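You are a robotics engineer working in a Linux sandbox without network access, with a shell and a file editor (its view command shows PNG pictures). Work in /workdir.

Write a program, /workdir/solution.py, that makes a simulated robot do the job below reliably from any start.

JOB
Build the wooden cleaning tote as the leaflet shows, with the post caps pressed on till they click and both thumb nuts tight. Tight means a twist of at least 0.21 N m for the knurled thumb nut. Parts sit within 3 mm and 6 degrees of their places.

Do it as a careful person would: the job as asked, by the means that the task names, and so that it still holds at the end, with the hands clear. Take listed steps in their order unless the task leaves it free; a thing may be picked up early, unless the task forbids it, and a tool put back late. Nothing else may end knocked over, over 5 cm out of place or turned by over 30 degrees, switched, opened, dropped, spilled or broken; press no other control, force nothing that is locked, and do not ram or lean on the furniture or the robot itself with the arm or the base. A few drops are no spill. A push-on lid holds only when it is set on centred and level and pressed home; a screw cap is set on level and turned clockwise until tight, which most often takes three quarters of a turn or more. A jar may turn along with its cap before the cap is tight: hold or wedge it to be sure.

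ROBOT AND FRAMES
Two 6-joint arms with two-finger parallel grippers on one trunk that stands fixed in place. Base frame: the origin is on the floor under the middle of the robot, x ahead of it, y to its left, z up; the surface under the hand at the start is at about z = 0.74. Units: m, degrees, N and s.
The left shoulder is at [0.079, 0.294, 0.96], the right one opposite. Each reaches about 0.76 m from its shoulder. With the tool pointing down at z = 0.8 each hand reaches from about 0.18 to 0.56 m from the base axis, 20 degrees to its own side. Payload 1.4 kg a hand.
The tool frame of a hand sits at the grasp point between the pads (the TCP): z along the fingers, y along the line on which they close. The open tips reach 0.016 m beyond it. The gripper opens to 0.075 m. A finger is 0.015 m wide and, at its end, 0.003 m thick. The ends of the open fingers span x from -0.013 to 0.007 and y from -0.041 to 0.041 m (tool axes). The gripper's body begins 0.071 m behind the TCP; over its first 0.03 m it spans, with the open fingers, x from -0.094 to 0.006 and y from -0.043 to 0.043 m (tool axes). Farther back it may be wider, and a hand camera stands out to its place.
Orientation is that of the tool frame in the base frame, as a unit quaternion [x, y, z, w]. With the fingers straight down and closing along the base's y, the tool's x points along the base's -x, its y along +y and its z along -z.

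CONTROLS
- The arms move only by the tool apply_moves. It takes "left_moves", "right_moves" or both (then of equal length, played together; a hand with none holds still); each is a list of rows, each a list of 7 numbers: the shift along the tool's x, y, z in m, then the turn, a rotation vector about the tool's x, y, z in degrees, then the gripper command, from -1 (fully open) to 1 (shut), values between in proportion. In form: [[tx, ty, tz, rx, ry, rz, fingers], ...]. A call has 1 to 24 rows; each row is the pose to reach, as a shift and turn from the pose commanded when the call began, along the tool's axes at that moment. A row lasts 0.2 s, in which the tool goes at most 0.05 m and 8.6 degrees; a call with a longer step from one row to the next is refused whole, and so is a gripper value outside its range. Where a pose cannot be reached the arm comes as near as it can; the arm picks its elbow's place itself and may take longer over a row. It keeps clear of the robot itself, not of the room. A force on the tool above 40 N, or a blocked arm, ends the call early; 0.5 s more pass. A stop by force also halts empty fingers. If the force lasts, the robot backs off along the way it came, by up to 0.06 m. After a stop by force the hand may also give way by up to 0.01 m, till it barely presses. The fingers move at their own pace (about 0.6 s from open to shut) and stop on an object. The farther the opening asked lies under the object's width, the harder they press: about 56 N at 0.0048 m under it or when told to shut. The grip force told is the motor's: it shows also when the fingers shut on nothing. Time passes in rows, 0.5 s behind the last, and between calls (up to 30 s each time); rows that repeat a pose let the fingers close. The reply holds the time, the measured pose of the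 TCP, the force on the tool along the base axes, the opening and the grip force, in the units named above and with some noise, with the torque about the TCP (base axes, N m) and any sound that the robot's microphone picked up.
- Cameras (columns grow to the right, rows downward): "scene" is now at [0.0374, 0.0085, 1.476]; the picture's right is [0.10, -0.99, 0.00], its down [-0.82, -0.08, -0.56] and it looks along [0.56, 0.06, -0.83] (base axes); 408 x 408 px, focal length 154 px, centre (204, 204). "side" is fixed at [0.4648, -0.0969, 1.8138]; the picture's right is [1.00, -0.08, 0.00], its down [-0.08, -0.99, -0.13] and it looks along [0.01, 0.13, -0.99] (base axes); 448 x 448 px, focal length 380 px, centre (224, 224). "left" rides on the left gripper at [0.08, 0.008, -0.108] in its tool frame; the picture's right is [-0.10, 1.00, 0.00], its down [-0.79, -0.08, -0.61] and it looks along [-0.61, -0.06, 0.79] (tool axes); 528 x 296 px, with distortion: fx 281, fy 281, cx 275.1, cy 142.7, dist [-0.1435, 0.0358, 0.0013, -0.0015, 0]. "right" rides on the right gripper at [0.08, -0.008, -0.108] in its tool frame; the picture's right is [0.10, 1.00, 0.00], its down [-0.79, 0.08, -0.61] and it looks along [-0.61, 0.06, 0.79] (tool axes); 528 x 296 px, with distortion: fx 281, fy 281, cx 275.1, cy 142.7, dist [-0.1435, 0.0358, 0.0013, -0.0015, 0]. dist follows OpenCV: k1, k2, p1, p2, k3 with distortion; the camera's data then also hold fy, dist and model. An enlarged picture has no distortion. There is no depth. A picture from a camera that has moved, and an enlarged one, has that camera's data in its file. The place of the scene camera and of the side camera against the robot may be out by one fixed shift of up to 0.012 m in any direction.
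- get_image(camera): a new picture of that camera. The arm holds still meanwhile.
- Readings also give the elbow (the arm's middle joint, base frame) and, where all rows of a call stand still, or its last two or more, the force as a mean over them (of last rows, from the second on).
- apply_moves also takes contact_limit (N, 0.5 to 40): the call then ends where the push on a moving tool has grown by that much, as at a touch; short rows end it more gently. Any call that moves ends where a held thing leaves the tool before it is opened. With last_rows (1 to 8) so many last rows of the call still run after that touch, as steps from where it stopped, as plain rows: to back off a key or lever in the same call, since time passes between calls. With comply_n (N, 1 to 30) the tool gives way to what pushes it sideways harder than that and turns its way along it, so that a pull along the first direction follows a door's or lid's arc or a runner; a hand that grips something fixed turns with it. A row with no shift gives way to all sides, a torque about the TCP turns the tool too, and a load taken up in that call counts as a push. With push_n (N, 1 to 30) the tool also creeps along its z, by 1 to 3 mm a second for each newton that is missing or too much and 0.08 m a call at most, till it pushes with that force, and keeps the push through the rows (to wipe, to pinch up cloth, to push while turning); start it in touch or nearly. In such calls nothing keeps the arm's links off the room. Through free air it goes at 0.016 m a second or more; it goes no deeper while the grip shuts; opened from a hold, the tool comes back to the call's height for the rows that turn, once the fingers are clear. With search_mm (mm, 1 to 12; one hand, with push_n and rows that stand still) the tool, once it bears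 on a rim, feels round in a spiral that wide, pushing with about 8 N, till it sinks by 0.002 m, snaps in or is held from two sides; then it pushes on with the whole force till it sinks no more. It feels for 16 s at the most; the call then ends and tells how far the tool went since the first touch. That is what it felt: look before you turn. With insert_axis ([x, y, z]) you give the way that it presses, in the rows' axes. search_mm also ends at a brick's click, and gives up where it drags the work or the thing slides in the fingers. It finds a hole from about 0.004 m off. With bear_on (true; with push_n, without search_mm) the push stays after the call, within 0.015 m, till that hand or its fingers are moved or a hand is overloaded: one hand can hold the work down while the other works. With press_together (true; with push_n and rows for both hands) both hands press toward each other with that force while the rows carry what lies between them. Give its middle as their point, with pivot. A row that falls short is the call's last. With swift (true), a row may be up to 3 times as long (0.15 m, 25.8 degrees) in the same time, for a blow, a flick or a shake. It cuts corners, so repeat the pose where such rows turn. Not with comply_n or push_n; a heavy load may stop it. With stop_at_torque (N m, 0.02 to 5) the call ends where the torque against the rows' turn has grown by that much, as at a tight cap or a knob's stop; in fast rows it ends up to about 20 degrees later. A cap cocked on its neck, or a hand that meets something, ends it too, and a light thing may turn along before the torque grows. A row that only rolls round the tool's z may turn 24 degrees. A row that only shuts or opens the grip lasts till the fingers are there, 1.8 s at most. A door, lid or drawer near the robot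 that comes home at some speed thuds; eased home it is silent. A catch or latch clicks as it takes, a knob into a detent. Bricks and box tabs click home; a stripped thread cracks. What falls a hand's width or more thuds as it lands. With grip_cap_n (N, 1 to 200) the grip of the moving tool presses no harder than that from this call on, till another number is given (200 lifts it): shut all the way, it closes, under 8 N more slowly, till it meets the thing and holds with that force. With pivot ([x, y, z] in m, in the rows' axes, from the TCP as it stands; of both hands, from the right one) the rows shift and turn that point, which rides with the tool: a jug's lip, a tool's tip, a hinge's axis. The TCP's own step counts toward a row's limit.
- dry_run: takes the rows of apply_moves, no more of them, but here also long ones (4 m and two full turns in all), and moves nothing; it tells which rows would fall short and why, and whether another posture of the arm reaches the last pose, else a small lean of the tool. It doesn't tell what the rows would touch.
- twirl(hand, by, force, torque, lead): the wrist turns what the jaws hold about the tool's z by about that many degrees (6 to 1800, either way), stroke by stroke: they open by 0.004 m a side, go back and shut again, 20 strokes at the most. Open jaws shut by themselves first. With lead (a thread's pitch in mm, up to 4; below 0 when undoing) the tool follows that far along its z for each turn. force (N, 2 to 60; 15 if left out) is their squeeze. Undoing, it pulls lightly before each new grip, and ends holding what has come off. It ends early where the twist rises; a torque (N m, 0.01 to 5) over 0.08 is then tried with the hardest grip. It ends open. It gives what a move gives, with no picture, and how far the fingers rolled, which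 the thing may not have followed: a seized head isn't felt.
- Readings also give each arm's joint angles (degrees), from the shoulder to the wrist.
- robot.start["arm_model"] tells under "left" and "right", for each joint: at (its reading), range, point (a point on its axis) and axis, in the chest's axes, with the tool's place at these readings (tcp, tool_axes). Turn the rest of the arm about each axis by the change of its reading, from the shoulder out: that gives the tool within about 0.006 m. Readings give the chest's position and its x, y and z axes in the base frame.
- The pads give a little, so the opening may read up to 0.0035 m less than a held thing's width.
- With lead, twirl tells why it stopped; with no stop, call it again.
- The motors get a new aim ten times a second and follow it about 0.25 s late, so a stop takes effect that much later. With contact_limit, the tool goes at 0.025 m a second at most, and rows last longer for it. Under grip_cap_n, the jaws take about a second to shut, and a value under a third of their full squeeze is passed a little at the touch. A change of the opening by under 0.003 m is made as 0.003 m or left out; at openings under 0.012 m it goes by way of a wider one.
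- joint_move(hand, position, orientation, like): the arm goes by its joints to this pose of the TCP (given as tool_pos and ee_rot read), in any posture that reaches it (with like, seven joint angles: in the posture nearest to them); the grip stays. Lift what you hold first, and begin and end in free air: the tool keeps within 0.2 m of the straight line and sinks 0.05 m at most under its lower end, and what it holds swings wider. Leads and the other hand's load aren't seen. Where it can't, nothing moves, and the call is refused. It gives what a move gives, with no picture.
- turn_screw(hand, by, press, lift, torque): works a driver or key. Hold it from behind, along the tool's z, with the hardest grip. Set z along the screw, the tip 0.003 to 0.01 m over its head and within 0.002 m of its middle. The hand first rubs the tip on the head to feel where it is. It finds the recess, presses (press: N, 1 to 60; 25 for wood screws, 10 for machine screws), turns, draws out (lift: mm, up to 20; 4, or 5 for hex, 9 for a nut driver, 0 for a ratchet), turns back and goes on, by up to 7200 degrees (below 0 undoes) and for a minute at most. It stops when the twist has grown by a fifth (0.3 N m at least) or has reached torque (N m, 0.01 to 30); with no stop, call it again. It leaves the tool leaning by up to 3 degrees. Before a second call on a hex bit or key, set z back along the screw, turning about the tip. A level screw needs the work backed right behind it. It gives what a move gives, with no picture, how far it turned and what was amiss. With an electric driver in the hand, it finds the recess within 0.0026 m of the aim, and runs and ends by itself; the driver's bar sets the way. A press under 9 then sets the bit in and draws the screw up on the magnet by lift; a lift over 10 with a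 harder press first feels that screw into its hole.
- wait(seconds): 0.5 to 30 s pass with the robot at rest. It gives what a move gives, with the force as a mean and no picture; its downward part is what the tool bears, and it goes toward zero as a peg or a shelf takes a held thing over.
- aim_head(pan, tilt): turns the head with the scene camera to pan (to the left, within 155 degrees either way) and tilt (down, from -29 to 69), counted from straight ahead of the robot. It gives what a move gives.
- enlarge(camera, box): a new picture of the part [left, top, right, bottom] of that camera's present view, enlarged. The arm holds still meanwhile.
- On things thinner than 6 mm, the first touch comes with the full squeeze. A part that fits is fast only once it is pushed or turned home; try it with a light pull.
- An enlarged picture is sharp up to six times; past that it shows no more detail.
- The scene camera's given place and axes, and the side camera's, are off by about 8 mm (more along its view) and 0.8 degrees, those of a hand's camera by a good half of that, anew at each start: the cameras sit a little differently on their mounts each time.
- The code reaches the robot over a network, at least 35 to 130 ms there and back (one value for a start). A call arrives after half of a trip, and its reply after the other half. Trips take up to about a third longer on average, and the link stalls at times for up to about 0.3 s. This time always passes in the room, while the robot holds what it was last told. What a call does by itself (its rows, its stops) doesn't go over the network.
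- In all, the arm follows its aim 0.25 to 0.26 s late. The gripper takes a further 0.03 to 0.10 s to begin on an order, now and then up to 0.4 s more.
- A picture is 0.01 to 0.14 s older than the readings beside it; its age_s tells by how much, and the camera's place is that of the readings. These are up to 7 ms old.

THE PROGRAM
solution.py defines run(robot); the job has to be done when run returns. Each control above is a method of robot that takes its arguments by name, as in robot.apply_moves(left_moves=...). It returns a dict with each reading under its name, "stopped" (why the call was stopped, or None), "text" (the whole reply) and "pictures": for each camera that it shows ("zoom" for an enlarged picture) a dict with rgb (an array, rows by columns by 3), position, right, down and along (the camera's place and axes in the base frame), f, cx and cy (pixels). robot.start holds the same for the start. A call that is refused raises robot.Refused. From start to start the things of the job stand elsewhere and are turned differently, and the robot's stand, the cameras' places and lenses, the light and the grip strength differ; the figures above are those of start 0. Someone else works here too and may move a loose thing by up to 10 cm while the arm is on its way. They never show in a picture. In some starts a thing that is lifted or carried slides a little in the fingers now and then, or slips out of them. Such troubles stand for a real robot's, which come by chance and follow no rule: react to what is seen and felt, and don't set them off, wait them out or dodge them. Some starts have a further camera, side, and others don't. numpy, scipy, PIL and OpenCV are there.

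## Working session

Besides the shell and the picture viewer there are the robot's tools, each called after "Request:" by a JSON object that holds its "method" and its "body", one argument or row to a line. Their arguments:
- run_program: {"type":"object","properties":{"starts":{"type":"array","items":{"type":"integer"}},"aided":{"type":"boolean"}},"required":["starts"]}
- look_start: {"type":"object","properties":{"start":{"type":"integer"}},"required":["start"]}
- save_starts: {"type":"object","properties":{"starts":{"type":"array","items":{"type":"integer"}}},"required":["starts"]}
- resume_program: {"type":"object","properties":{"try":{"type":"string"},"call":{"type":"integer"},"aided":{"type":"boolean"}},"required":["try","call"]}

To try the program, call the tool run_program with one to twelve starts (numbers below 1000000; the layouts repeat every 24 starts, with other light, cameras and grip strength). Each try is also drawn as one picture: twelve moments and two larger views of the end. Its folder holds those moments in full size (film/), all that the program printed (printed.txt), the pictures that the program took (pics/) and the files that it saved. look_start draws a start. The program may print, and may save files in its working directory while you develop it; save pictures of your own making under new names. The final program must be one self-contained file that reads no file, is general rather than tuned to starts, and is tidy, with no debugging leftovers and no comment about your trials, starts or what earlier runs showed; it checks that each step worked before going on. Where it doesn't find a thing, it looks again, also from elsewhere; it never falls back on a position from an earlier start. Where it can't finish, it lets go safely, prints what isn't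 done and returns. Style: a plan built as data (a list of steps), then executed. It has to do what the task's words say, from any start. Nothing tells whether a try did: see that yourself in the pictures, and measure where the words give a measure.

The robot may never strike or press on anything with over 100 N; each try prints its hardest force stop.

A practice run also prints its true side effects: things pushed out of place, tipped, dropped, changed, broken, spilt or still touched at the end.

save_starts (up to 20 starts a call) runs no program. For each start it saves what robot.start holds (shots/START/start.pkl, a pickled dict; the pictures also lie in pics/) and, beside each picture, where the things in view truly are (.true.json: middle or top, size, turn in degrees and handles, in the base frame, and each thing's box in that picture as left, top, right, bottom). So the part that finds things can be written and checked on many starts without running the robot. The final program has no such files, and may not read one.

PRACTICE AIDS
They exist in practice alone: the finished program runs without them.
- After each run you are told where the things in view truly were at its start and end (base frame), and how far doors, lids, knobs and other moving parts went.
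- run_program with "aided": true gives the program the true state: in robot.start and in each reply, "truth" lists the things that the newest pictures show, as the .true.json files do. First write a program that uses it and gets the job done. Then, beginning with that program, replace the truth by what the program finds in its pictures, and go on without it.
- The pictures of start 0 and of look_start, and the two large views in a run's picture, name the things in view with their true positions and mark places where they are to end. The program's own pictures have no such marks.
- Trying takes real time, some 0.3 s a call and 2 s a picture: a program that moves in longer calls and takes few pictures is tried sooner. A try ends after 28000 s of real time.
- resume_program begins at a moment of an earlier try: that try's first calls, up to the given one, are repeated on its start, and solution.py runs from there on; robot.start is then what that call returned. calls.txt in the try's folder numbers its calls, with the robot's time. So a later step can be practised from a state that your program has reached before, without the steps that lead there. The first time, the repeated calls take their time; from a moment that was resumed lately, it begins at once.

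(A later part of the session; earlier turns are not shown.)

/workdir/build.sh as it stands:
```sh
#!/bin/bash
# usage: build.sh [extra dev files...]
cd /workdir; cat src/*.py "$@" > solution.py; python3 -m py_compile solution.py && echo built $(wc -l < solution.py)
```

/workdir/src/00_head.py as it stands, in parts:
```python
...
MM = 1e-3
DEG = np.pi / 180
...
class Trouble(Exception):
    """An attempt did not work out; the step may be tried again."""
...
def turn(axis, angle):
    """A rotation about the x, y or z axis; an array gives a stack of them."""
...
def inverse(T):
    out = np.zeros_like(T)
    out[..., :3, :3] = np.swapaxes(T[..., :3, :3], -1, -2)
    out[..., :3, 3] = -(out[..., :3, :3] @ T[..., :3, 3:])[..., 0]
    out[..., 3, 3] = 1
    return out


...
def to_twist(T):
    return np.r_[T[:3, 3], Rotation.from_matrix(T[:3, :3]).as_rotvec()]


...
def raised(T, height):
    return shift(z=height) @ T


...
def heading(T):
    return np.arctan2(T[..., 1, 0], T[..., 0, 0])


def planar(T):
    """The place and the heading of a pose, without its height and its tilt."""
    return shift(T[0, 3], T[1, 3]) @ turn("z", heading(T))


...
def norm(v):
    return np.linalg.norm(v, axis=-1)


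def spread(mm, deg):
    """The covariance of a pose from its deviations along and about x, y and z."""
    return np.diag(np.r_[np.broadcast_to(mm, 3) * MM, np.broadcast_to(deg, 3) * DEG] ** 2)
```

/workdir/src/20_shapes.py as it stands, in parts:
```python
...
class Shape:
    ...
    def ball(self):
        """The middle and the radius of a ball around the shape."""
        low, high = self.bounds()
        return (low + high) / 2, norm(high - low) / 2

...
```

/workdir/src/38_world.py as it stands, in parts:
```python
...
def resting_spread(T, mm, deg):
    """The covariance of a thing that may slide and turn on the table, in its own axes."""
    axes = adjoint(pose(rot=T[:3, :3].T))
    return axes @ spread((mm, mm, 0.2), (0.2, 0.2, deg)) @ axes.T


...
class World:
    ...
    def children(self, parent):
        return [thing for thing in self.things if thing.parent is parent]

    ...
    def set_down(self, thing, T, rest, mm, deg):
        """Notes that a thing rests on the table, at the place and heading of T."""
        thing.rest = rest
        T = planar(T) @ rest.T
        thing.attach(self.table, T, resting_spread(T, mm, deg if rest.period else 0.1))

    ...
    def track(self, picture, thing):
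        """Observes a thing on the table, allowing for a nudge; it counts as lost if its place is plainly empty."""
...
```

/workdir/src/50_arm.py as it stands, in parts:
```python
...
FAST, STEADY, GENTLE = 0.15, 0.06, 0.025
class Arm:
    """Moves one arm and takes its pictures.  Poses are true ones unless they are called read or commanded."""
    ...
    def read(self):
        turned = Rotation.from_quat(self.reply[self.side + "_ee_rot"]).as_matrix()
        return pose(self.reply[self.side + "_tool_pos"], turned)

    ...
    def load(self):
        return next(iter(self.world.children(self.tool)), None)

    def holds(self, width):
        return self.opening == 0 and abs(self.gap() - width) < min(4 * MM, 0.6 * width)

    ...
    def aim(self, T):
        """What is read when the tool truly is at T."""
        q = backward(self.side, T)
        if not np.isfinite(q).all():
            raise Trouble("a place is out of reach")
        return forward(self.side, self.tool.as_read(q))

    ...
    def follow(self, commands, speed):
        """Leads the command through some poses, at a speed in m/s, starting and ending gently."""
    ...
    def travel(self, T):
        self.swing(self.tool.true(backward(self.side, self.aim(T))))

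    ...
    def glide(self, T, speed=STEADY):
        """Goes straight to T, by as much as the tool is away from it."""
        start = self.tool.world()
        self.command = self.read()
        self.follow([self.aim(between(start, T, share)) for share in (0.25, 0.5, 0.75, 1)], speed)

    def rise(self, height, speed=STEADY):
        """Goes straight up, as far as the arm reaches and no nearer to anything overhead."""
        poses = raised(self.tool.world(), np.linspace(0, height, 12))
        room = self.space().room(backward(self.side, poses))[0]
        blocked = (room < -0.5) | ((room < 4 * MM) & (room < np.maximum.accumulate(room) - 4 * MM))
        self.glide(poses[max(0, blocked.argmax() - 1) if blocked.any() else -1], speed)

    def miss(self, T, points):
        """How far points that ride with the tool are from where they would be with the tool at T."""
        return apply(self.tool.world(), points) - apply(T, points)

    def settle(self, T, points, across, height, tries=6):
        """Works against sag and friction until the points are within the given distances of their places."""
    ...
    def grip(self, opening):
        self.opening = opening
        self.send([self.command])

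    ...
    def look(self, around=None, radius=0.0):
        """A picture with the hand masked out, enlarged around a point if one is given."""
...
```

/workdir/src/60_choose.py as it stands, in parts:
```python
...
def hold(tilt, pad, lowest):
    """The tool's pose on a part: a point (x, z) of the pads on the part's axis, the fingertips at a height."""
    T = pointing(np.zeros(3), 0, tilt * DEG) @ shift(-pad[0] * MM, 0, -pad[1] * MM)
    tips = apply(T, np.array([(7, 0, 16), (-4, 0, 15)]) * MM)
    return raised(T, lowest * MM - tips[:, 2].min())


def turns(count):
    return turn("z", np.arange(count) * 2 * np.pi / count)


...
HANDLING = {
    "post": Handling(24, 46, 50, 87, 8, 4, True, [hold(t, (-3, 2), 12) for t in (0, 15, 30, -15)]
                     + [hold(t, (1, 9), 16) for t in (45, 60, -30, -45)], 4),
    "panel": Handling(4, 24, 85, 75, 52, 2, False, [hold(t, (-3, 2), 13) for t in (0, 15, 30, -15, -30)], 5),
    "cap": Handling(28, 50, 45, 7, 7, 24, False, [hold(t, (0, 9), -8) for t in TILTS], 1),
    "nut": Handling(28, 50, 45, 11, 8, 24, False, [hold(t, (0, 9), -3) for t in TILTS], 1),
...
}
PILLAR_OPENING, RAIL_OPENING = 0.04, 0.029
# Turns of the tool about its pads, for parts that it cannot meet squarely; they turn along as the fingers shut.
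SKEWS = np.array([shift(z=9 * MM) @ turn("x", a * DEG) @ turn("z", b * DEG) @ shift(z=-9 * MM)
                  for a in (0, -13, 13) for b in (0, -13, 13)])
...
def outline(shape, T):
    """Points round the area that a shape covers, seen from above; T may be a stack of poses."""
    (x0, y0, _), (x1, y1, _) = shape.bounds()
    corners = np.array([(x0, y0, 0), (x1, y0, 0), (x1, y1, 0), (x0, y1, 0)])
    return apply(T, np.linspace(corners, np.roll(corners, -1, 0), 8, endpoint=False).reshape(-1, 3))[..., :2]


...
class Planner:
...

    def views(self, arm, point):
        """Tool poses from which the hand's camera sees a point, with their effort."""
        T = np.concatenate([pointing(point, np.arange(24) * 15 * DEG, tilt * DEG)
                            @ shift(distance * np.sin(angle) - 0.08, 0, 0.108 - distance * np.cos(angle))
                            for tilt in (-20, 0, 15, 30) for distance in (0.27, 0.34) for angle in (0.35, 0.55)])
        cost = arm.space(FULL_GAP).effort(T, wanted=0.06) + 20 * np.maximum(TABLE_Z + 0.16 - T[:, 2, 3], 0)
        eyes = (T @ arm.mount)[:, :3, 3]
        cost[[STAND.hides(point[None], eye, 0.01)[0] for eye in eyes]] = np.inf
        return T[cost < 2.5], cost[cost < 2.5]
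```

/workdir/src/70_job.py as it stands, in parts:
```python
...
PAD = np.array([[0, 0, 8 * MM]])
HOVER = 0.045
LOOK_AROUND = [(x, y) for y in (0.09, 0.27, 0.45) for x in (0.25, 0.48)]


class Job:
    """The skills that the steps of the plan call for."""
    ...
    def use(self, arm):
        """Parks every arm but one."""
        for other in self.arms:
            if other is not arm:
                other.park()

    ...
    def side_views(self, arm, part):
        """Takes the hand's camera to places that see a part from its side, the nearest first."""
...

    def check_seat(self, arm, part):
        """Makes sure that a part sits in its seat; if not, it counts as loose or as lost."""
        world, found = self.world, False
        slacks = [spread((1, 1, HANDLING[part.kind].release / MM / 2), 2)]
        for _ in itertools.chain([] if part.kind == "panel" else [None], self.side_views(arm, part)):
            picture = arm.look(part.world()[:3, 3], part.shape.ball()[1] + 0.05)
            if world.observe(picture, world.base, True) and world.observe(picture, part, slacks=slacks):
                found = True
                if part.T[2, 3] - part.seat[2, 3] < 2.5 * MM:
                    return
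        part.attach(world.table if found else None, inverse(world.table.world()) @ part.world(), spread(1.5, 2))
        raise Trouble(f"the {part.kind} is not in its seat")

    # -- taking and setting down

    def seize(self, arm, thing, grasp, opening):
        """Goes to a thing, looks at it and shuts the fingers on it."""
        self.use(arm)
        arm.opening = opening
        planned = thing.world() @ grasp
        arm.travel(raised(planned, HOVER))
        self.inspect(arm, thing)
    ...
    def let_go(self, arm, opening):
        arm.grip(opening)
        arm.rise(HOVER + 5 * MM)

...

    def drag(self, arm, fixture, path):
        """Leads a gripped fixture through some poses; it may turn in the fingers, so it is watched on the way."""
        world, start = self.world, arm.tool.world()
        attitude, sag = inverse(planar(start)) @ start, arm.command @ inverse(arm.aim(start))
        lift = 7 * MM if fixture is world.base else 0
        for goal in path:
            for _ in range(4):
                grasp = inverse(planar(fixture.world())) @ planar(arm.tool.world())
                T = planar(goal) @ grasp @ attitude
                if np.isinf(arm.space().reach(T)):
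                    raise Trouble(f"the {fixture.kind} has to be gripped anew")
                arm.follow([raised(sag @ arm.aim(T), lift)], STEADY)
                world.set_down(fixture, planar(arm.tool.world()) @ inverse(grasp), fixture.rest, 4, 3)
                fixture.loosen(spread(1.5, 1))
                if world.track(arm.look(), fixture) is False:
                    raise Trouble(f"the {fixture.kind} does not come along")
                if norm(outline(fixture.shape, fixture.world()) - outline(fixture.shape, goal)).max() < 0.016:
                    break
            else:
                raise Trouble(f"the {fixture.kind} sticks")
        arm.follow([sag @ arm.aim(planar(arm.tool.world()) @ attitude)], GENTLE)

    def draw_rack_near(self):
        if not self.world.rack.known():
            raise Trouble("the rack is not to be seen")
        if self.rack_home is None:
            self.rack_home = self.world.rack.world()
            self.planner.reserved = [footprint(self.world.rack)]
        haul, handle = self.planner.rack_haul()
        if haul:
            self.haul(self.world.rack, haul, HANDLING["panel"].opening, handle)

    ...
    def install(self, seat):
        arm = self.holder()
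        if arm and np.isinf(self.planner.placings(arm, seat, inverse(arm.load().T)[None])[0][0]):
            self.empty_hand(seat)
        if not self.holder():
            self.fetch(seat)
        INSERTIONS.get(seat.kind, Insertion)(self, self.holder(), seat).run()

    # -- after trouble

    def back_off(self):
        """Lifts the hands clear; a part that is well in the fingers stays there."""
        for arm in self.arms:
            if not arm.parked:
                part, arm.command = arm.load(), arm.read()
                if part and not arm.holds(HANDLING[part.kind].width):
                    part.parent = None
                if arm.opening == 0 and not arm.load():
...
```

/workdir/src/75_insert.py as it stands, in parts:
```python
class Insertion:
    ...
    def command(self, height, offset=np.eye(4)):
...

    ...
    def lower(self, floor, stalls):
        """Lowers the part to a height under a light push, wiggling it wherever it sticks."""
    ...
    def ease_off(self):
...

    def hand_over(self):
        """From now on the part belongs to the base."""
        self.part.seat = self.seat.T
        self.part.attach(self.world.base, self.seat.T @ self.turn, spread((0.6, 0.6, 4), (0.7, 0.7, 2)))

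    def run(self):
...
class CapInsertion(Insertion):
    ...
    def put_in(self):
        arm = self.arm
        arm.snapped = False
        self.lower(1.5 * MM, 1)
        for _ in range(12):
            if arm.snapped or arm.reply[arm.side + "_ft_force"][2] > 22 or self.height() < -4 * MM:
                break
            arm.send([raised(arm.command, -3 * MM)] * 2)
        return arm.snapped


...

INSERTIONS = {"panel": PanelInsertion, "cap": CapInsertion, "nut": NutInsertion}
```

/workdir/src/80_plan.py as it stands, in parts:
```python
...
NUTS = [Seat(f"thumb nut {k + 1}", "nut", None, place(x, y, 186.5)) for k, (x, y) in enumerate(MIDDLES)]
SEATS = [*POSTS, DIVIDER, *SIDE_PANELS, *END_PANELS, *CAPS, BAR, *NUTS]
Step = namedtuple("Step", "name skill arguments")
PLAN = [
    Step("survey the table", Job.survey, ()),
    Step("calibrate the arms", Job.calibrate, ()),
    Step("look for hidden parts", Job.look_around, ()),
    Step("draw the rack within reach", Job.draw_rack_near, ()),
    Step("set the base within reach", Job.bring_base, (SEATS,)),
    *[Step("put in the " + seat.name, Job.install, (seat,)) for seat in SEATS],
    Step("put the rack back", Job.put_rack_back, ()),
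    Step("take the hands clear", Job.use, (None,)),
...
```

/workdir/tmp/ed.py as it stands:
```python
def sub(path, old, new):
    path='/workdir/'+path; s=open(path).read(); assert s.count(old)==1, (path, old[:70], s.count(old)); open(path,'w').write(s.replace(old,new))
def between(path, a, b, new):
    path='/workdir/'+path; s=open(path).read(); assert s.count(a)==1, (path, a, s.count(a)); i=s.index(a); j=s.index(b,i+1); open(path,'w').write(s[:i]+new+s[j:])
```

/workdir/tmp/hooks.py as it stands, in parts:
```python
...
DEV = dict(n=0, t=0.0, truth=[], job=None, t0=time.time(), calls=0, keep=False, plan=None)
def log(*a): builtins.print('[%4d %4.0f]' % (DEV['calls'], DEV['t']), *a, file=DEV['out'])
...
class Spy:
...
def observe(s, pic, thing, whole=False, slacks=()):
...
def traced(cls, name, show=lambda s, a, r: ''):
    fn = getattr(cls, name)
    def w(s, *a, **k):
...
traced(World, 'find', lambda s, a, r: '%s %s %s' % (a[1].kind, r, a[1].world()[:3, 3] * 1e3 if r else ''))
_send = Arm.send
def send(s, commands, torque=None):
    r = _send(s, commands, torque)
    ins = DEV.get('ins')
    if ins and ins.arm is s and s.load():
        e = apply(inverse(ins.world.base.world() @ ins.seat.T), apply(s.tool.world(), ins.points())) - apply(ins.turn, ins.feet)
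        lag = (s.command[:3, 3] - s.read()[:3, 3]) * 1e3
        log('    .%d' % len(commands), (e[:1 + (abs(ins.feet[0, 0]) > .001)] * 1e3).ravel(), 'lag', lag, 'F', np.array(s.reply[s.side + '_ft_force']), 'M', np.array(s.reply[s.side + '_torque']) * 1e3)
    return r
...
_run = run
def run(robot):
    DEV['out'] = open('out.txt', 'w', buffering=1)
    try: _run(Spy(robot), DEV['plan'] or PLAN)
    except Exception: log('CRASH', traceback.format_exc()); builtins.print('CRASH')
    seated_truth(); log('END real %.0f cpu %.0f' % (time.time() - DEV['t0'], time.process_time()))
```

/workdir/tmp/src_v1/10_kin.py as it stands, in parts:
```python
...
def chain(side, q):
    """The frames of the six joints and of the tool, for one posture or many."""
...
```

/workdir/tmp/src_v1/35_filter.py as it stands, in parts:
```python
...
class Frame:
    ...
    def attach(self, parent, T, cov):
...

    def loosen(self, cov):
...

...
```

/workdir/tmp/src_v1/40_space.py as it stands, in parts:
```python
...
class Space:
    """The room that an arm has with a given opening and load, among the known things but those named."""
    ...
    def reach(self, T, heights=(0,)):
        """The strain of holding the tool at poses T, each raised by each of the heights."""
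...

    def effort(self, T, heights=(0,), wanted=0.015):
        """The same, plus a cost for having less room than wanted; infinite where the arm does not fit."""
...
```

```bash
cd /workdir && cat > tmp/x1.py <<'EOF'
exec(open('/workdir/tmp/ed.py').read())
between('src/70_job.py', '    def drag(self, arm, fixture, path):', '    def draw_rack_near', '''    def drag(self, arm, fixture, path):
        """Leads a gripped fixture through some poses, watching it: it trails the hand and may turn in the fingers."""
        world, start = self.world, arm.tool.world()
        attitude, sag = inverse(planar(start)) @ start, arm.command @ inverse(arm.aim(start))
        lead = raised(start, 7 * MM if fixture is world.base else 0)
        for goal in path:
            for _ in range(4):
                grasp = inverse(planar(fixture.world())) @ planar(arm.tool.world())
                lead = planar(goal) @ inverse(planar(fixture.world())) @ lead
                if np.isinf(arm.space().reach(lead)) or norm(lead[:3, 3] - arm.tool.world()[:3, 3]) > 0.09:
                    raise Trouble(f"the {fixture.kind} has to be gripped anew")
                arm.follow([sag @ arm.aim(lead)], STEADY)
                world.set_down(fixture, planar(arm.tool.world()) @ inverse(grasp), fixture.rest, 4, 3)
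                fixture.loosen(spread(1.5, 1))
                if world.track(arm.look(), fixture) is False:
                    raise Trouble(f"the {fixture.kind} does not come along")
                if norm(outline(fixture.shape, fixture.world()) - outline(fixture.shape, goal)).max() < 0.015:
                    break
            else:
                raise Trouble(f"the {fixture.kind} sticks")
        arm.follow([sag @ arm.aim(planar(arm.tool.world()) @ attitude)], GENTLE)

''')
between('src/70_job.py', '    def check_seat(self, arm, part):', '    # -- taking and setting down', '''    def check_seat(self, arm, part):
        """Makes sure that a part sits in its seat; if not, it counts as loose or as lost."""
        world, expected, found = self.world, part.T, False
        for _ in itertools.chain([] if part.kind == "panel" else [None], self.side_views(arm, part)):
            picture = arm.look(part.world()[:3, 3], part.shape.ball()[1] + 0.05)
            slacks = [spread((1, 1, HANDLING[part.kind].release / MM / 2), 2)]
            if world.observe(picture, world.base, True) and world.observe(picture, part, slacks=slacks):
                off = part.T[:3, 3] - part.seat[:3, 3]
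                if norm(off[:2]) < 3 * MM and abs(off[2]) < 2.5 * MM:
                    return
                found = off[2] > 0
                if not found:
                    part.attach(world.base, expected, SEATED)
        part.attach(world.table if found else None, inverse(world.table.world()) @ part.world(), spread(1.5, 2))
        raise Trouble(f"the {part.kind} is not in its seat")

''')
sub('src/70_job.py', 'HOVER = 0.045\n', 'HOVER = 0.045\nSEATED = spread((0.6, 0.6, 4), (0.7, 0.7, 2))\n')
sub('src/70_job.py', '''    # -- after trouble
''', '''    def tighten(self, seat):
        if not any(part.seat is seat.T for part in self.world.children(self.world.base)):
            self.install(seat)
        Tightening(self, seat).run()

    # -- after trouble
''')
sub('src/75_insert.py', '''    def hand_over(self):
        """From now on the part belongs to the base."""
        self.part.seat = self.seat.T
        self.part.attach(self.world.base, self.seat.T @ self.turn, spread((0.6, 0.6, 4), (0.7, 0.7, 2)))
''', '''    def hand_over(self, height=0.0):
        """From now on the part belongs to the base."""
        self.part.seat = self.seat.T
        self.part.attach(self.world.base, self.seat.T @ raised(self.turn, height), SEATED)
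''')
between('src/75_insert.py', '        return arm.snapped\n', 'INSERTIONS = ', '''        return arm.snapped and self.height() < 4 * MM

    def finish(self):
        self.ease_off()
        self.hand_over()
        self.job.let_go(self.arm, self.way.width + 0.016)


class NutInsertion(Insertion):
    """A nut is set on its stud and given a first turn under a light push."""

    def __init__(self, job, arm, seat):
        super().__init__(job, arm, seat)
        stroke = job.planner.stroke(arm, seat, inverse(self.part.T))
        if len(stroke) < SHORTEST_STROKE:
            raise Trouble("the wrist has no room to turn the nut")
        self.turn, self.stroke = stroke[0], inverse(stroke[0]) @ stroke

    def put_in(self):
        return self.lower(self.way.entry - 2.7 * MM, 2)

    def finish(self):
        height = self.height()
        self.arm.send([self.command(height - 6 * MM, T) for T in self.stroke])
        self.arm.follow([self.command(height - MM, self.stroke[-1])], GENTLE)
        self.hand_over(height)
        self.arm.grip(self.way.opening)


class Tightening:
    """Runs a started nut down its stud by strokes of the wrist, till it takes the twist."""

    TWIST = 0.35

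    def __init__(self, job, seat):
        self.job, self.world, self.seat, self.way = job, job.world, seat, HANDLING["nut"]
        self.nut = next(part for part in self.world.children(self.world.base) if part.seat is seat.T)
        self.arm, self.stroke = max([(arm, job.planner.stroke(arm, seat, self.way.holds[0])) for arm in job.arms],
                                    key=lambda option: len(option[1]) - 6 * option[0].parked)
        self.sag = np.eye(4)

    def height(self):
        return self.nut.T[2, 3] - self.seat.T[2, 3]

    def goal(self, offset, lift=0.0):
        return self.world.base.world() @ self.seat.T @ raised(offset, self.height() + lift) @ self.way.holds[0]

    def commands(self, offsets, lift):
        return [self.sag @ self.arm.aim(self.goal(T, lift)) for T in offsets]

    def sight(self):
        world, picture = self.world, self.arm.look(self.nut.world()[:3, 3], 0.05)
        world.base.loosen(resting_spread(world.base.T, 1, 1))
        self.nut.loosen(spread((0, 0, 0.7), 0))
        if not world.track(picture, world.base):
            raise Trouble("the base cannot be made out")
        if not world.observe(picture, self.nut, slacks=[spread((0, 0, 3), 0)]):
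            self.job.check_seat(self.arm, self.nut)
            raise Trouble("the nut is hard to make out")

    def approach(self):
        arm = self.arm
        self.job.use(arm)
        arm.opening = self.way.opening
        if norm(arm.miss(self.goal(self.stroke[0]), PAD)).max() < 0.02:
            arm.rise(0.025)
        arm.travel(self.goal(self.stroke[0], 0.026))
        self.world.track(arm.look(), self.world.base)
        self.sight()
        arm.settle(self.goal(self.stroke[0], 0.022), PAD, 2 * MM, 4 * MM)
        arm.glide(self.goal(self.stroke[0], MM), GENTLE)

    def turn_once(self):
        """Grips the nut, turns it as far as the wrist goes and comes back open; True if the twist ended the turn."""
        arm, start = self.arm, self.goal(self.stroke[0])
        arm.settle(start, PAD, MM, 1.5 * MM, 3)
        self.sag = arm.command @ inverse(arm.aim(start))
        arm.grip(0)
        if not arm.holds(self.way.width):
            raise Trouble("the nut is not in the fingers")
        pace = 3 if self.height() < 2.5 * MM else 1
        offsets = [between(A, B, (k + 1) / pace) for A, B in zip(self.stroke, self.stroke[1:]) for k in range(pace)]
        stopped = arm.send(self.commands(offsets, -3 * MM), self.TWIST)
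        reached = np.argmin([norm(to_twist(inverse(arm.command) @ T)[3:]) for T in self.commands(self.stroke, 0)])
        arm.grip(self.way.opening)
        arm.send(self.commands(self.stroke[reached::-1], MM))
        return stopped

    def run(self):
        self.approach()
        heights, stops = [], 0
        while stops < 2:
            heights.append(self.height())
            if len(heights) > 6 and heights[-6] - heights[-1] < 0.5 * MM:
                raise Trouble("the nut does not run down its stud")
            stopped = self.turn_once()
            self.sight()
            stops = stops + 1 if stopped and self.height() < 2 * MM else 0
        self.arm.rise(HOVER)


''')
sub('src/60_choose.py', '''    def views(self, arm, point):''', '''    def stroke(self, arm, seat, hold):
        """The longest run of clockwise turns about a nut's seat that an arm can make with a hold."""
        base, way, offsets = self.world.base, HANDLING["nut"], turns(48)[::-1]
        T = base.world() @ seat.T @ offsets @ hold
        space = Space(self.world, arm.tool, way.opening, but=[base, arm.load(), *self.world.children(base)])
        easy, open_above = space.effort(T, (0, way.entry)) < 1.5, space.effort(T, [way.entry + 0.025]) < 3
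        spans = [np.roll(easy, -k).argmin() * open_above[k] for k in range(len(T))]
        return np.roll(offsets, -np.argmax(spans), 0)[:max(spans)]

    def views(self, arm, point):''')
sub('src/60_choose.py', 'PILLAR_OPENING, RAIL_OPENING = 0.04, 0.029\n', 'PILLAR_OPENING, RAIL_OPENING = 0.04, 0.029\nSHORTEST_STROKE = 7\n')
sub('src/80_plan.py', '''    *[Step("put in the " + seat.name, Job.install, (seat,)) for seat in SEATS],
''', '''    *[Step("put in the " + seat.name, Job.install, (seat,)) for seat in SEATS if seat.kind != "nut"],
    *[Step("screw on the " + seat.name, Job.tighten, (seat,)) for seat in NUTS],
''')
sub('tmp/hooks.py', "_send = Arm.send", """traced(Tightening, 'sight', lambda s, a, r: 'h %.1f yaw %.1f %s' % (s.height() * 1e3, heading(s.world.base.world()) / DEG, s.world.base.world()[:2, 3] * 1e3))
traced(Tightening, 'turn_once', lambda s, a, r: '%s n%d' % (r, len(s.stroke)))
def tq(arm):
    F = np.array(arm.reply[arm.side + '_ft_force']); M = np.array(arm.reply[arm.side + '_torque'])
    return 'Mz %.2f F %s lag %.1f q6 %.1f' % (M[2], F, to_twist(inverse(arm.read()) @ arm.command)[5] / DEG, arm.tool.q[5] / DEG)
START = int(os.getcwd().split('start')[-1]) if 'start' in os.getcwd() else -1
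_send = Arm.send""")
sub('tmp/hooks.py', "    ins = DEV.get('ins')\n", "    if torque: log('    turned', r, tq(s))\n    ins = DEV.get('ins')\n")
EOF
python3 tmp/x1.py && cat > tmp/e5.py <<'EOF'
if START in (5, 3):
    DEV['plan'] = PLAN[:5] + PLAN[-5:-2]
    _trun = Tightening.run
    def trun(s):
        _trun(s)
        if s.seat is not NUTS[1]: return
        arm = s.arm; s.approach(); start = s.goal(s.stroke[0]); arm.settle(start, PAD, MM, 1.5 * MM, 3); s.sag = arm.command @ inverse(arm.aim(start)); arm.grip(0)
        for j in range(1, 26):
            arm.send(s.commands([s.stroke[0] @ turn('z', -j * 2.5 * DEG)] * 2, -3 * MM)); pic = arm.look(s.nut.world()[:3, 3], .05); s.world.base.loosen(resting_spread(s.world.base.T, 1, 1)); s.world.track(pic, s.world.base)
            log('NUT more', tq(arm), 'yaw %.1f' % (heading(s.world.base.world()) / DEG))
        arm.command = arm.read(); s.job.let_go(arm, .05)
    Tightening.run = trun
ATTEMPTS = 6
EOF
./build.sh tmp/hooks.py tmp/e5.py; grep -c . runs/013_start5/calls.txt; head -3 runs/013_start5/out.txt | cut -c1-200
```

```text
built 2249
396
[   0    0] STEP survey the table real 0 cpu 1
[   1    4]  swing l p[ 79. 510. 979.] q[ 85.  -3. 108.  76.   0.   0.] (0.0)
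[   2    8]  swing r p[  80. -513.  979.] q[-84.  -3. 108.  75.   0.   0.] (0.0)
```

```bash
cd /workdir && python3 - <<'EOF'
exec(open('/workdir/tmp/ed.py').read())
sub('tmp/hooks.py', "    try: _run(Spy(robot)", "    log(os.getcwd())\n    try: _run(Spy(robot)")
sub('tmp/hooks.py', "START = int(os.getcwd().split('start')[-1]) if 'start' in os.getcwd() else -1", "import re\nSTART = int((re.findall(r'start(\\d+)', os.getcwd()) or [-1])[0])")
EOF
./build.sh tmp/hooks.py tmp/e5.py
```

```text
built 2251
```

Request:
{"method": "run_program", "body": {
  "starts": [0,3,5,8],
  "aided": true
}}

```text
start 0: the program ran to its end; ended at 744 s after 490 calls; force stops 0; side effects: wc panel3 is still touched; picture: runs/014_start0/film.png
truly, at the start (base frame, m): tote base middle [0.555, 0.201, 0.834], turned 174.0 degrees; grooved post middle [0.477, -0.415, 0.78], turned -153.0 degrees; grooved post middle [0.426, 0.074, 0.78], turned 12.0 degrees; grooved post middle [0.38, -0.198, 0.78], turned 14.0 degrees; grooved post middle [0.405, -0.099, 0.78], turned -70.0 degrees; tote panel middle [0.352, 0.427, 0.783], turned -106.0 degrees; tote panel middle [0.417, 0.408, 0.783], turned -106.0 degrees; tote panel middle [0.45, 0.399, 0.783], turned -106.0 degrees; tote panel middle [0.548, 0.37, 0.783], turned -106.0 degrees; tote panel middle [0.385, 0.418, 0.783], turned -106.0 degrees; tote panel middle [0.515, 0.38, 0.783], turned -106.0 degrees; tote panel middle [0.482, 0.389, 0.783], turned -106.0 degrees; handle bar middle [0.354, 0.063, 0.747], turned -12.0 degrees; post cap middle [0.572, -0.044, 0.751], turned -98.0 degrees; post cap middle [0.323, -0.157, 0.751], turned 132.0 degrees; post cap middle [0.522, 0.03, 0.751], turned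 -33.0 degrees
truly, at the end (base frame, m): tote base middle [0.357, 0.143, 0.834], turned -99.0 degrees; grooved post middle [0.394, 0.025, 0.79], turned -99.0 degrees; grooved post middle [0.32, 0.26, 0.79], turned -9.0 degrees; grooved post middle [0.285, 0.043, 0.79], turned -9.0 degrees; grooved post middle [0.428, 0.243, 0.79], turned -9.0 degrees; tote panel middle [0.42, 0.188, 0.792], turned -99.0 degrees; tote panel middle [0.294, 0.097, 0.792], turned 81.0 degrees; tote panel middle [0.311, 0.205, 0.792], turned -99.0 degrees; tote panel middle [0.398, 0.066, 1.02], turned 83.0 degrees; tote panel middle [0.385, 0.418, 0.783], turned -106.0 degrees; tote panel middle [0.515, 0.38, 0.783], turned -106.0 degrees; tote panel middle [0.356, 0.143, 0.792], turned 171.0 degrees; handle bar middle [0.37, 0.547, 0.747], turned 92.0 degrees; post cap middle [0.572, -0.044, 0.751], turned -98.0 degrees; post cap middle [0.323, -0.157, 0.751], turned 132.0 degrees; post cap middle [0.522, 0.03, 0.751], turned -33.0 degrees
set the base within reach: the base sticks
put in the white side panel 4: the panel does not go in
put in the white side panel 4: no arm can move a panel to a free spot
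put in the white side panel 4: no arm can move a panel to a free spot
put in the white side panel 4: no arm can move a panel to a free spot
put in the white side panel 4: no arm can move a panel to a free spot
put in the white side panel 4: no arm can move a panel to a free spot
let go: no arm can move a panel to a free spot
let go: no arm can move a panel to a free spot
Not done: put in the white side panel 4; put in the blue end panel 1; put in the blue end panel 2; put in the post cap 1

start 3: the program ran to its end; ended at 1010 s after 703 calls; force stops 0; side effects: none; picture: runs/014_start3/film.png
truly, at the start (base frame, m): tote base middle [0.479, 0.013, 0.834], turned 95.0 degrees; grooved post middle [0.486, -0.489, 0.78], turned -111.0 degrees; grooved post middle [0.529, -0.252, 0.78], turned -130.0 degrees; grooved post middle [0.314, -0.208, 0.78], turned 140.0 degrees; grooved post middle [0.457, -0.2, 0.78], turned 98.0 degrees; tote panel middle [0.359, 0.313, 0.783], turned -102.0 degrees; tote panel middle [0.426, 0.299, 0.783], turned -102.0 degrees; tote panel middle [0.459, 0.292, 0.783], turned -102.0 degrees; tote panel middle [0.559, 0.27, 0.783], turned -102.0 degrees; tote panel middle [0.392, 0.306, 0.783], turned -102.0 degrees; tote panel middle [0.525, 0.277, 0.783], turned -102.0 degrees; tote panel middle [0.492, 0.285, 0.783], turned -102.0 degrees; handle bar middle [0.286, 0.026, 0.747], turned -142.0 degrees; post cap middle [0.431, -0.429, 0.751], turned 93.0 degrees; post cap middle [0.369, -0.353, 0.751], turned -153.0 degrees; post cap middle [0.269, -0.259, 0.751], turned -66.0 degrees
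truly, at the end (base frame, m): tote base middle [0.366, -0.057, 0.834], turned 56.0 degrees; grooved post middle [0.486, -0.489, 0.78], turned -111.0 degrees; grooved post middle [0.529, -0.252, 0.78], turned -130.0 degrees; grooved post middle [0.314, -0.208, 0.78], turned 140.0 degrees; grooved post middle [0.457, -0.2, 0.78], turned 98.0 degrees; tote panel middle [0.308, 0.312, 0.783], turned -102.0 degrees; tote panel middle [0.376, 0.3, 0.783], turned -102.0 degrees; tote panel middle [0.409, 0.292, 0.783], turned -102.0 degrees; tote panel middle [0.509, 0.272, 0.783], turned -102.0 degrees; tote panel middle [0.342, 0.307, 0.783], turned -102.0 degrees; tote panel middle [0.474, 0.279, 0.783], turned -102.0 degrees; tote panel middle [0.442, 0.285, 0.783], turned -102.0 degrees; handle bar middle [0.366, -0.057, 0.912], turned -125.0 degrees; post cap middle [0.431, -0.429, 0.751], turned 93.0 degrees; post cap middle [0.369, -0.353, 0.751], turned -153.0 degrees; post cap middle [0.269, -0.259, 0.751], turned -66.0 degrees
put in the handle bar: the bar cannot be made out
screw on the thumb nut 1: the nut does not run down its stud
screw on the thumb nut 1: the nut does not run down its stud
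screw on the thumb nut 2: something has been moved
The tote is built.

start 5: the program ran to its end; ended at 723 s after 438 calls; force stops 0; side effects: none; picture: runs/014_start5/film.png
truly, at the start (base frame, m): tote base middle [0.426, 0.154, 0.834], turned -89.0 degrees; grooved post middle [0.375, -0.326, 0.78], turned -78.0 degrees; grooved post middle [0.376, -0.096, 0.78], turned 69.0 degrees; grooved post middle [0.487, -0.244, 0.78], turned -103.0 degrees; grooved post middle [0.226, 0.013, 0.78], turned 45.0 degrees; tote panel middle [0.285, 0.366, 0.783], turned -92.0 degrees; tote panel middle [0.353, 0.363, 0.783], turned -92.0 degrees; tote panel middle [0.387, 0.362, 0.783], turned -92.0 degrees; tote panel middle [0.489, 0.357, 0.783], turned -92.0 degrees; tote panel middle [0.319, 0.365, 0.783], turned -92.0 degrees; tote panel middle [0.455, 0.359, 0.783], turned -92.0 degrees; tote panel middle [0.421, 0.36, 0.783], turned -92.0 degrees; handle bar middle [0.252, 0.146, 0.747], turned -1.0 degrees; post cap middle [0.495, -0.368, 0.751], turned -49.0 degrees; post cap middle [0.378, -0.425, 0.751], turned -33.0 degrees; post cap middle [0.472, -0.056, 0.751], turned 149.0 degrees
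truly, at the end (base frame, m): tote base middle [0.344, 0.139, 0.834], turned -91.0 degrees; grooved post middle [0.375, -0.326, 0.78], turned -78.0 degrees; grooved post middle [0.376, -0.096, 0.78], turned 69.0 degrees; grooved post middle [0.487, -0.244, 0.78], turned -103.0 degrees; grooved post middle [0.226, 0.013, 0.78], turned 45.0 degrees; tote panel middle [0.285, 0.366, 0.783], turned -92.0 degrees; tote panel middle [0.353, 0.363, 0.783], turned -92.0 degrees; tote panel middle [0.387, 0.362, 0.783], turned -92.0 degrees; tote panel middle [0.489, 0.357, 0.783], turned -92.0 degrees; tote panel middle [0.319, 0.365, 0.783], turned -92.0 degrees; tote panel middle [0.455, 0.359, 0.783], turned -92.0 degrees; tote panel middle [0.421, 0.36, 0.783], turned -92.0 degrees; handle bar middle [0.343, 0.139, 0.912], turned 89.0 degrees; post cap middle [0.495, -0.368, 0.751], turned -49.0 degrees; post cap middle [0.378, -0.425, 0.751], turned -33.0 degrees; post cap middle [0.472, -0.056, 0.751], turned 149.0 degrees
put in the handle bar: the bar cannot be made out
put in the handle bar: the bar stands otherwise than was thought
put in the handle bar: the bar stands otherwise than was thought
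The tote is built.

start 8: the program ran to its end; ended at 625 s after 417 calls; force stops 0; side effects: wc panel1 is still touched; picture: runs/014_start8/film.png
truly, at the start (base frame, m): tote base middle [0.554, 0.162, 0.834], turned -21.0 degrees; grooved post middle [0.354, -0.047, 0.78], turned 14.0 degrees; grooved post middle [0.464, -0.19, 0.78], turned 19.0 degrees; grooved post middle [0.506, -0.345, 0.78], turned -76.0 degrees; grooved post middle [0.284, -0.413, 0.78], turned 30.0 degrees; tote panel middle [0.31, 0.356, 0.783], turned -78.0 degrees; tote panel middle [0.376, 0.37, 0.783], turned -78.0 degrees; tote panel middle [0.41, 0.377, 0.783], turned -78.0 degrees; tote panel middle [0.51, 0.397, 0.783], turned -78.0 degrees; tote panel middle [0.343, 0.363, 0.783], turned -78.0 degrees; tote panel middle [0.476, 0.39, 0.783], turned -78.0 degrees; tote panel middle [0.443, 0.383, 0.783], turned -78.0 degrees; handle bar middle [0.298, 0.099, 0.747], turned -9.0 degrees; post cap middle [0.267, -0.187, 0.751], turned -145.0 degrees; post cap middle [0.349, -0.388, 0.751], turned -43.0 degrees; post cap middle [0.41, -0.287, 0.751], turned 61.0 degrees
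truly, at the end (base frame, m): tote base middle [0.338, 0.104, 0.834], turned -88.0 degrees; grooved post middle [0.398, -0.005, 0.79], turned 3.0 degrees; grooved post middle [0.288, -0.008, 0.79], turned -1.0 degrees; grooved post middle [0.39, 0.216, 0.79], turned -178.0 degrees; grooved post middle [0.28, 0.212, 0.79], turned -88.0 degrees; tote panel middle [0.31, 0.356, 0.783], turned -78.0 degrees; tote panel middle [0.285, 0.064, 0.961], turned -94.0 degrees; tote panel middle [0.396, 0.051, 0.792], turned -87.0 degrees; tote panel middle [0.51, 0.397, 0.783], turned -78.0 degrees; tote panel middle [0.343, 0.363, 0.783], turned -78.0 degrees; tote panel middle [0.476, 0.39, 0.783], turned -78.0 degrees; tote panel middle [0.338, 0.104, 0.792], turned -178.0 degrees; handle bar middle [0.433, -0.102, 0.747], turned -59.0 degrees; post cap middle [0.267, -0.187, 0.751], turned -145.0 degrees; post cap middle [0.349, -0.388, 0.751], turned -43.0 degrees; post cap middle [0.41, -0.287, 0.751], turned 61.0 degrees
put in the white side panel 2: the panel does not go in
put in the white side panel 2: no arm can move a panel to a free spot
put in the white side panel 2: no arm can move a panel to a free spot
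put in the white side panel 2: no arm can move a panel to a free spot
put in the white side panel 2: no arm can move a panel to a free spot
put in the white side panel 2: no arm can move a panel to a free spot
let go: no arm can move a panel to a free spot
let go: no arm can move a panel to a free spot
Not done: put in the white side panel 2; put in the white side panel 3; put in the white side panel 4; put in the blue e
```

```bash
cd /workdir; grep "turned\|sight\|NUT\|REPLY\|PRINT" runs/014_start5/out.txt | cut -c1-150 | awk '/turned/{t=$0; next} /sight/{print t, "|", $5,$6,$7,$8; t=""; next} {print}' | sed 's/  */ /g' | tail -62
```

```text
[ 97 162] PRINT put in the handle bar: the bar cannot be made out
[ 101 168] PRINT put in the handle bar: the bar stands otherwise than was thought
[ 105 174] PRINT put in the handle bar: the bar stands otherwise than was thought
 | h 9.2 yaw -89.7
[ 175 274] turned False Mz 0.09 F [ 6.1 -3.6 0.9] lag 0.6 q6 106.1 | h 8.1 yaw -89.4
[ 184 293] turned False Mz 0.12 F [ 5.5 -2. 3.3] lag 0.8 q6 105.6 | h 7.4 yaw -89.7
[ 191 310] turned False Mz 0.09 F [ 8.9 -5.1 4.3] lag 1.0 q6 105.6 | h 6.6 yaw -89.7
[ 200 328] turned False Mz 0.04 F [3.5 0.2 0.5] lag 0.9 q6 105.7 | h 5.8 yaw -89.7
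[ 208 346] turned False Mz 0.12 F [ 1.3 0. -1.1] lag 1.1 q6 105.4 | h 4.9 yaw -89.8
[ 217 365] turned False Mz 0.11 F [ 9. -4.2 4.5] lag 1.0 q6 105.4 | h 4.2 yaw -89.7
[ 226 384] turned False Mz 0.01 F [-4. 4.5 0. ] lag 1.2 q6 105.4 | h 3.4 yaw -89.7
[ 235 402] turned False Mz 0.09 F [-1.2 1.4 0.2] lag 0.9 q6 105.8 | h 2.6 yaw -89.6
[ 243 421] REPLY apply_moves stopped in row 6 (left hand): the torque grew by the amount asked; the commanded pose is now the measured one ['stopped 
[ 243 421] turned True Mz -0.14 F [-5.7 4.3 -0.1] lag 0.0 q6 97.4 | h 2.0 yaw -89.7
[ 252 435] REPLY apply_moves stopped in row 3 (left hand): the torque grew by the amount asked; the commanded pose is now the measured one ['stopped 
[ 252 435] turned True Mz -0.05 F [1.2 0.1 0.4] lag 0.0 q6 -104.8 | h 1.9 yaw -89.7
 | h 8.6 yaw -89.6
[ 296 508] turned False Mz 0.05 F [ 1.3 -0.8 3. ] lag 0.9 q6 109.3 | h 7.7 yaw -89.7
[ 304 527] turned False Mz 0.08 F [0.6 0.1 2.7] lag 0.8 q6 109.0 | h 6.9 yaw -89.7
[ 314 546] turned False Mz 0.06 F [ 2.1 -2.6 2.8] lag 0.3 q6 110.2 | h 6.1 yaw -89.7
[ 321 564] turned False Mz 0.08 F [-2.2 2.5 0. ] lag 0.8 q6 109.3 | h 5.3 yaw -89.8
[ 331 584] turned False Mz 0.05 F [ 3.7 -0.7 4.1] lag 0.1 q6 110.3 | h 4.4 yaw -89.8
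[ 340 604] turned False Mz 0.10 F [-4.9 2.2 0.3] lag 0.8 q6 109.3 | h 3.6 yaw -89.8
[ 349 622] turned False Mz 0.04 F [ 4. -2.9 2.5] lag 0.5 q6 109.5 | h 2.8 yaw -89.9
[ 358 642] turned False Mz 0.08 F [ 4.3 -4.1 3. ] lag 0.6 q6 109.5 | h 1.9 yaw -89.8
[ 367 666] REPLY apply_moves stopped in row 19 (left hand): the torque grew by the amount asked; the commanded pose is now the measured one ['stopped
[ 367 666] turned True Mz 0.03 F [1. 0.7 0.5] lag 0.0 q6 -11.9 | h 1.6 yaw -89.9
[ 375 676] REPLY apply_moves stopped in row 3 (left hand): the torque grew by the amount asked; the commanded pose is now the measured one ['stopped 
[ 375 676] turned True Mz 0.06 F [1.4 0. 0.1] lag 0.0 q6 -105.8 | h 1.7 yaw -89.9
 | h 1.6 yaw -89.9
[ 388 688] NUT more Mz 0.33 F [0. 0.7 2.3] lag 2.0 q6 -105.3 yaw -90.1
[ 390 689] NUT more Mz 0.47 F [-1. -0.2 1.6] lag 3.4 q6 -103.9 yaw -90.2
[ 392 691] NUT more Mz 0.55 F [-2. -0.7 1.8] lag 3.8 q6 -101.6 yaw -90.2
[ 394 692] NUT more Mz 0.53 F [-1. -0.6 2.1] lag 3.8 q6 -98.8 yaw -90.6
[ 396 694] NUT more Mz 0.45 F [-1. -0.3 1.7] lag 3.4 q6 -95.4 yaw -90.6
[ 398 695] NUT more Mz 0.34 F [ 2.3 -1.3 1.9] lag 3.0 q6 -92.4 yaw -90.6
[ 400 696] NUT more Mz 0.41 F [-1.8 0.9 1.2] lag 2.9 q6 -89.9 yaw -90.6
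[ 402 698] NUT more Mz 0.34 F [-1. -1. 0.9] lag 2.2 q6 -86.8 yaw -90.5
[ 404 700] NUT more Mz 0.23 F [-0.1 0.3 0.3] lag 2.4 q6 -84.4 yaw -90.5
[ 406 701] NUT more Mz 0.17 F [-0.9 0.6 0.4] lag 1.6 q6 -81.1 yaw -90.5
[ 408 702] NUT more Mz 0.13 F [0.2 0.3 1.8] lag 1.4 q6 -78.5 yaw -90.4
[ 410 703] NUT more Mz -0.02 F [-0.5 1.7 1.5] lag 1.0 q6 -75.8 yaw -90.4
[ 412 705] NUT more Mz 0.06 F [-0.6 2.6 1.3] lag 1.1 q6 -73.4 yaw -90.4
[ 414 706] NUT more Mz 0.20 F [-0.9 0.5 2.4] lag 1.7 q6 -71.4 yaw -90.4
[ 416 707] NUT more Mz 0.34 F [-1.3 1.3 1.4] lag 2.6 q6 -69.9 yaw -90.5
[ 418 708] NUT more Mz 0.59 F [-2.5 2.9 0.3] lag 3.8 q6 -68.6 yaw -90.6
[ 420 710] NUT more Mz 0.68 F [-3.9 3.8 -0.7] lag 4.7 q6 -66.9 yaw -90.7
[ 422 711] NUT more Mz 0.62 F [-1.4 0.7 1.2] lag 4.9 q6 -64.7 yaw -90.8
[ 424 712] NUT more Mz 0.67 F [-1.4 1.2 1.5] lag 5.3 q6 -62.7 yaw -90.8
[ 426 713] NUT more Mz 0.62 F [-1. 1.6 1.4] lag 5.0 q6 -60.0 yaw -91.4
[ 428 715] NUT more Mz 0.52 F [-1.4 1.7 0.8] lag 4.2 q6 -56.4 yaw -91.4
[ 430 716] NUT more Mz 0.45 F [ 0.7 -0.3 2.4] lag 4.0 q6 -54.0 yaw -91.4
[ 432 717] NUT more Mz 0.43 F [-0.1 -0.9 3.1] lag 3.4 q6 -51.2 yaw -91.4
[ 434 718] NUT more Mz 0.45 F [-5.7 4.2 0.4] lag 2.8 q6 -48.4 yaw -91.8
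[ 436 720] NUT more Mz 0.28 F [-0.4 0.7 2. ] lag 2.3 q6 -45.3 yaw -91.4
[ 438 723] PRINT The tote is built.
```

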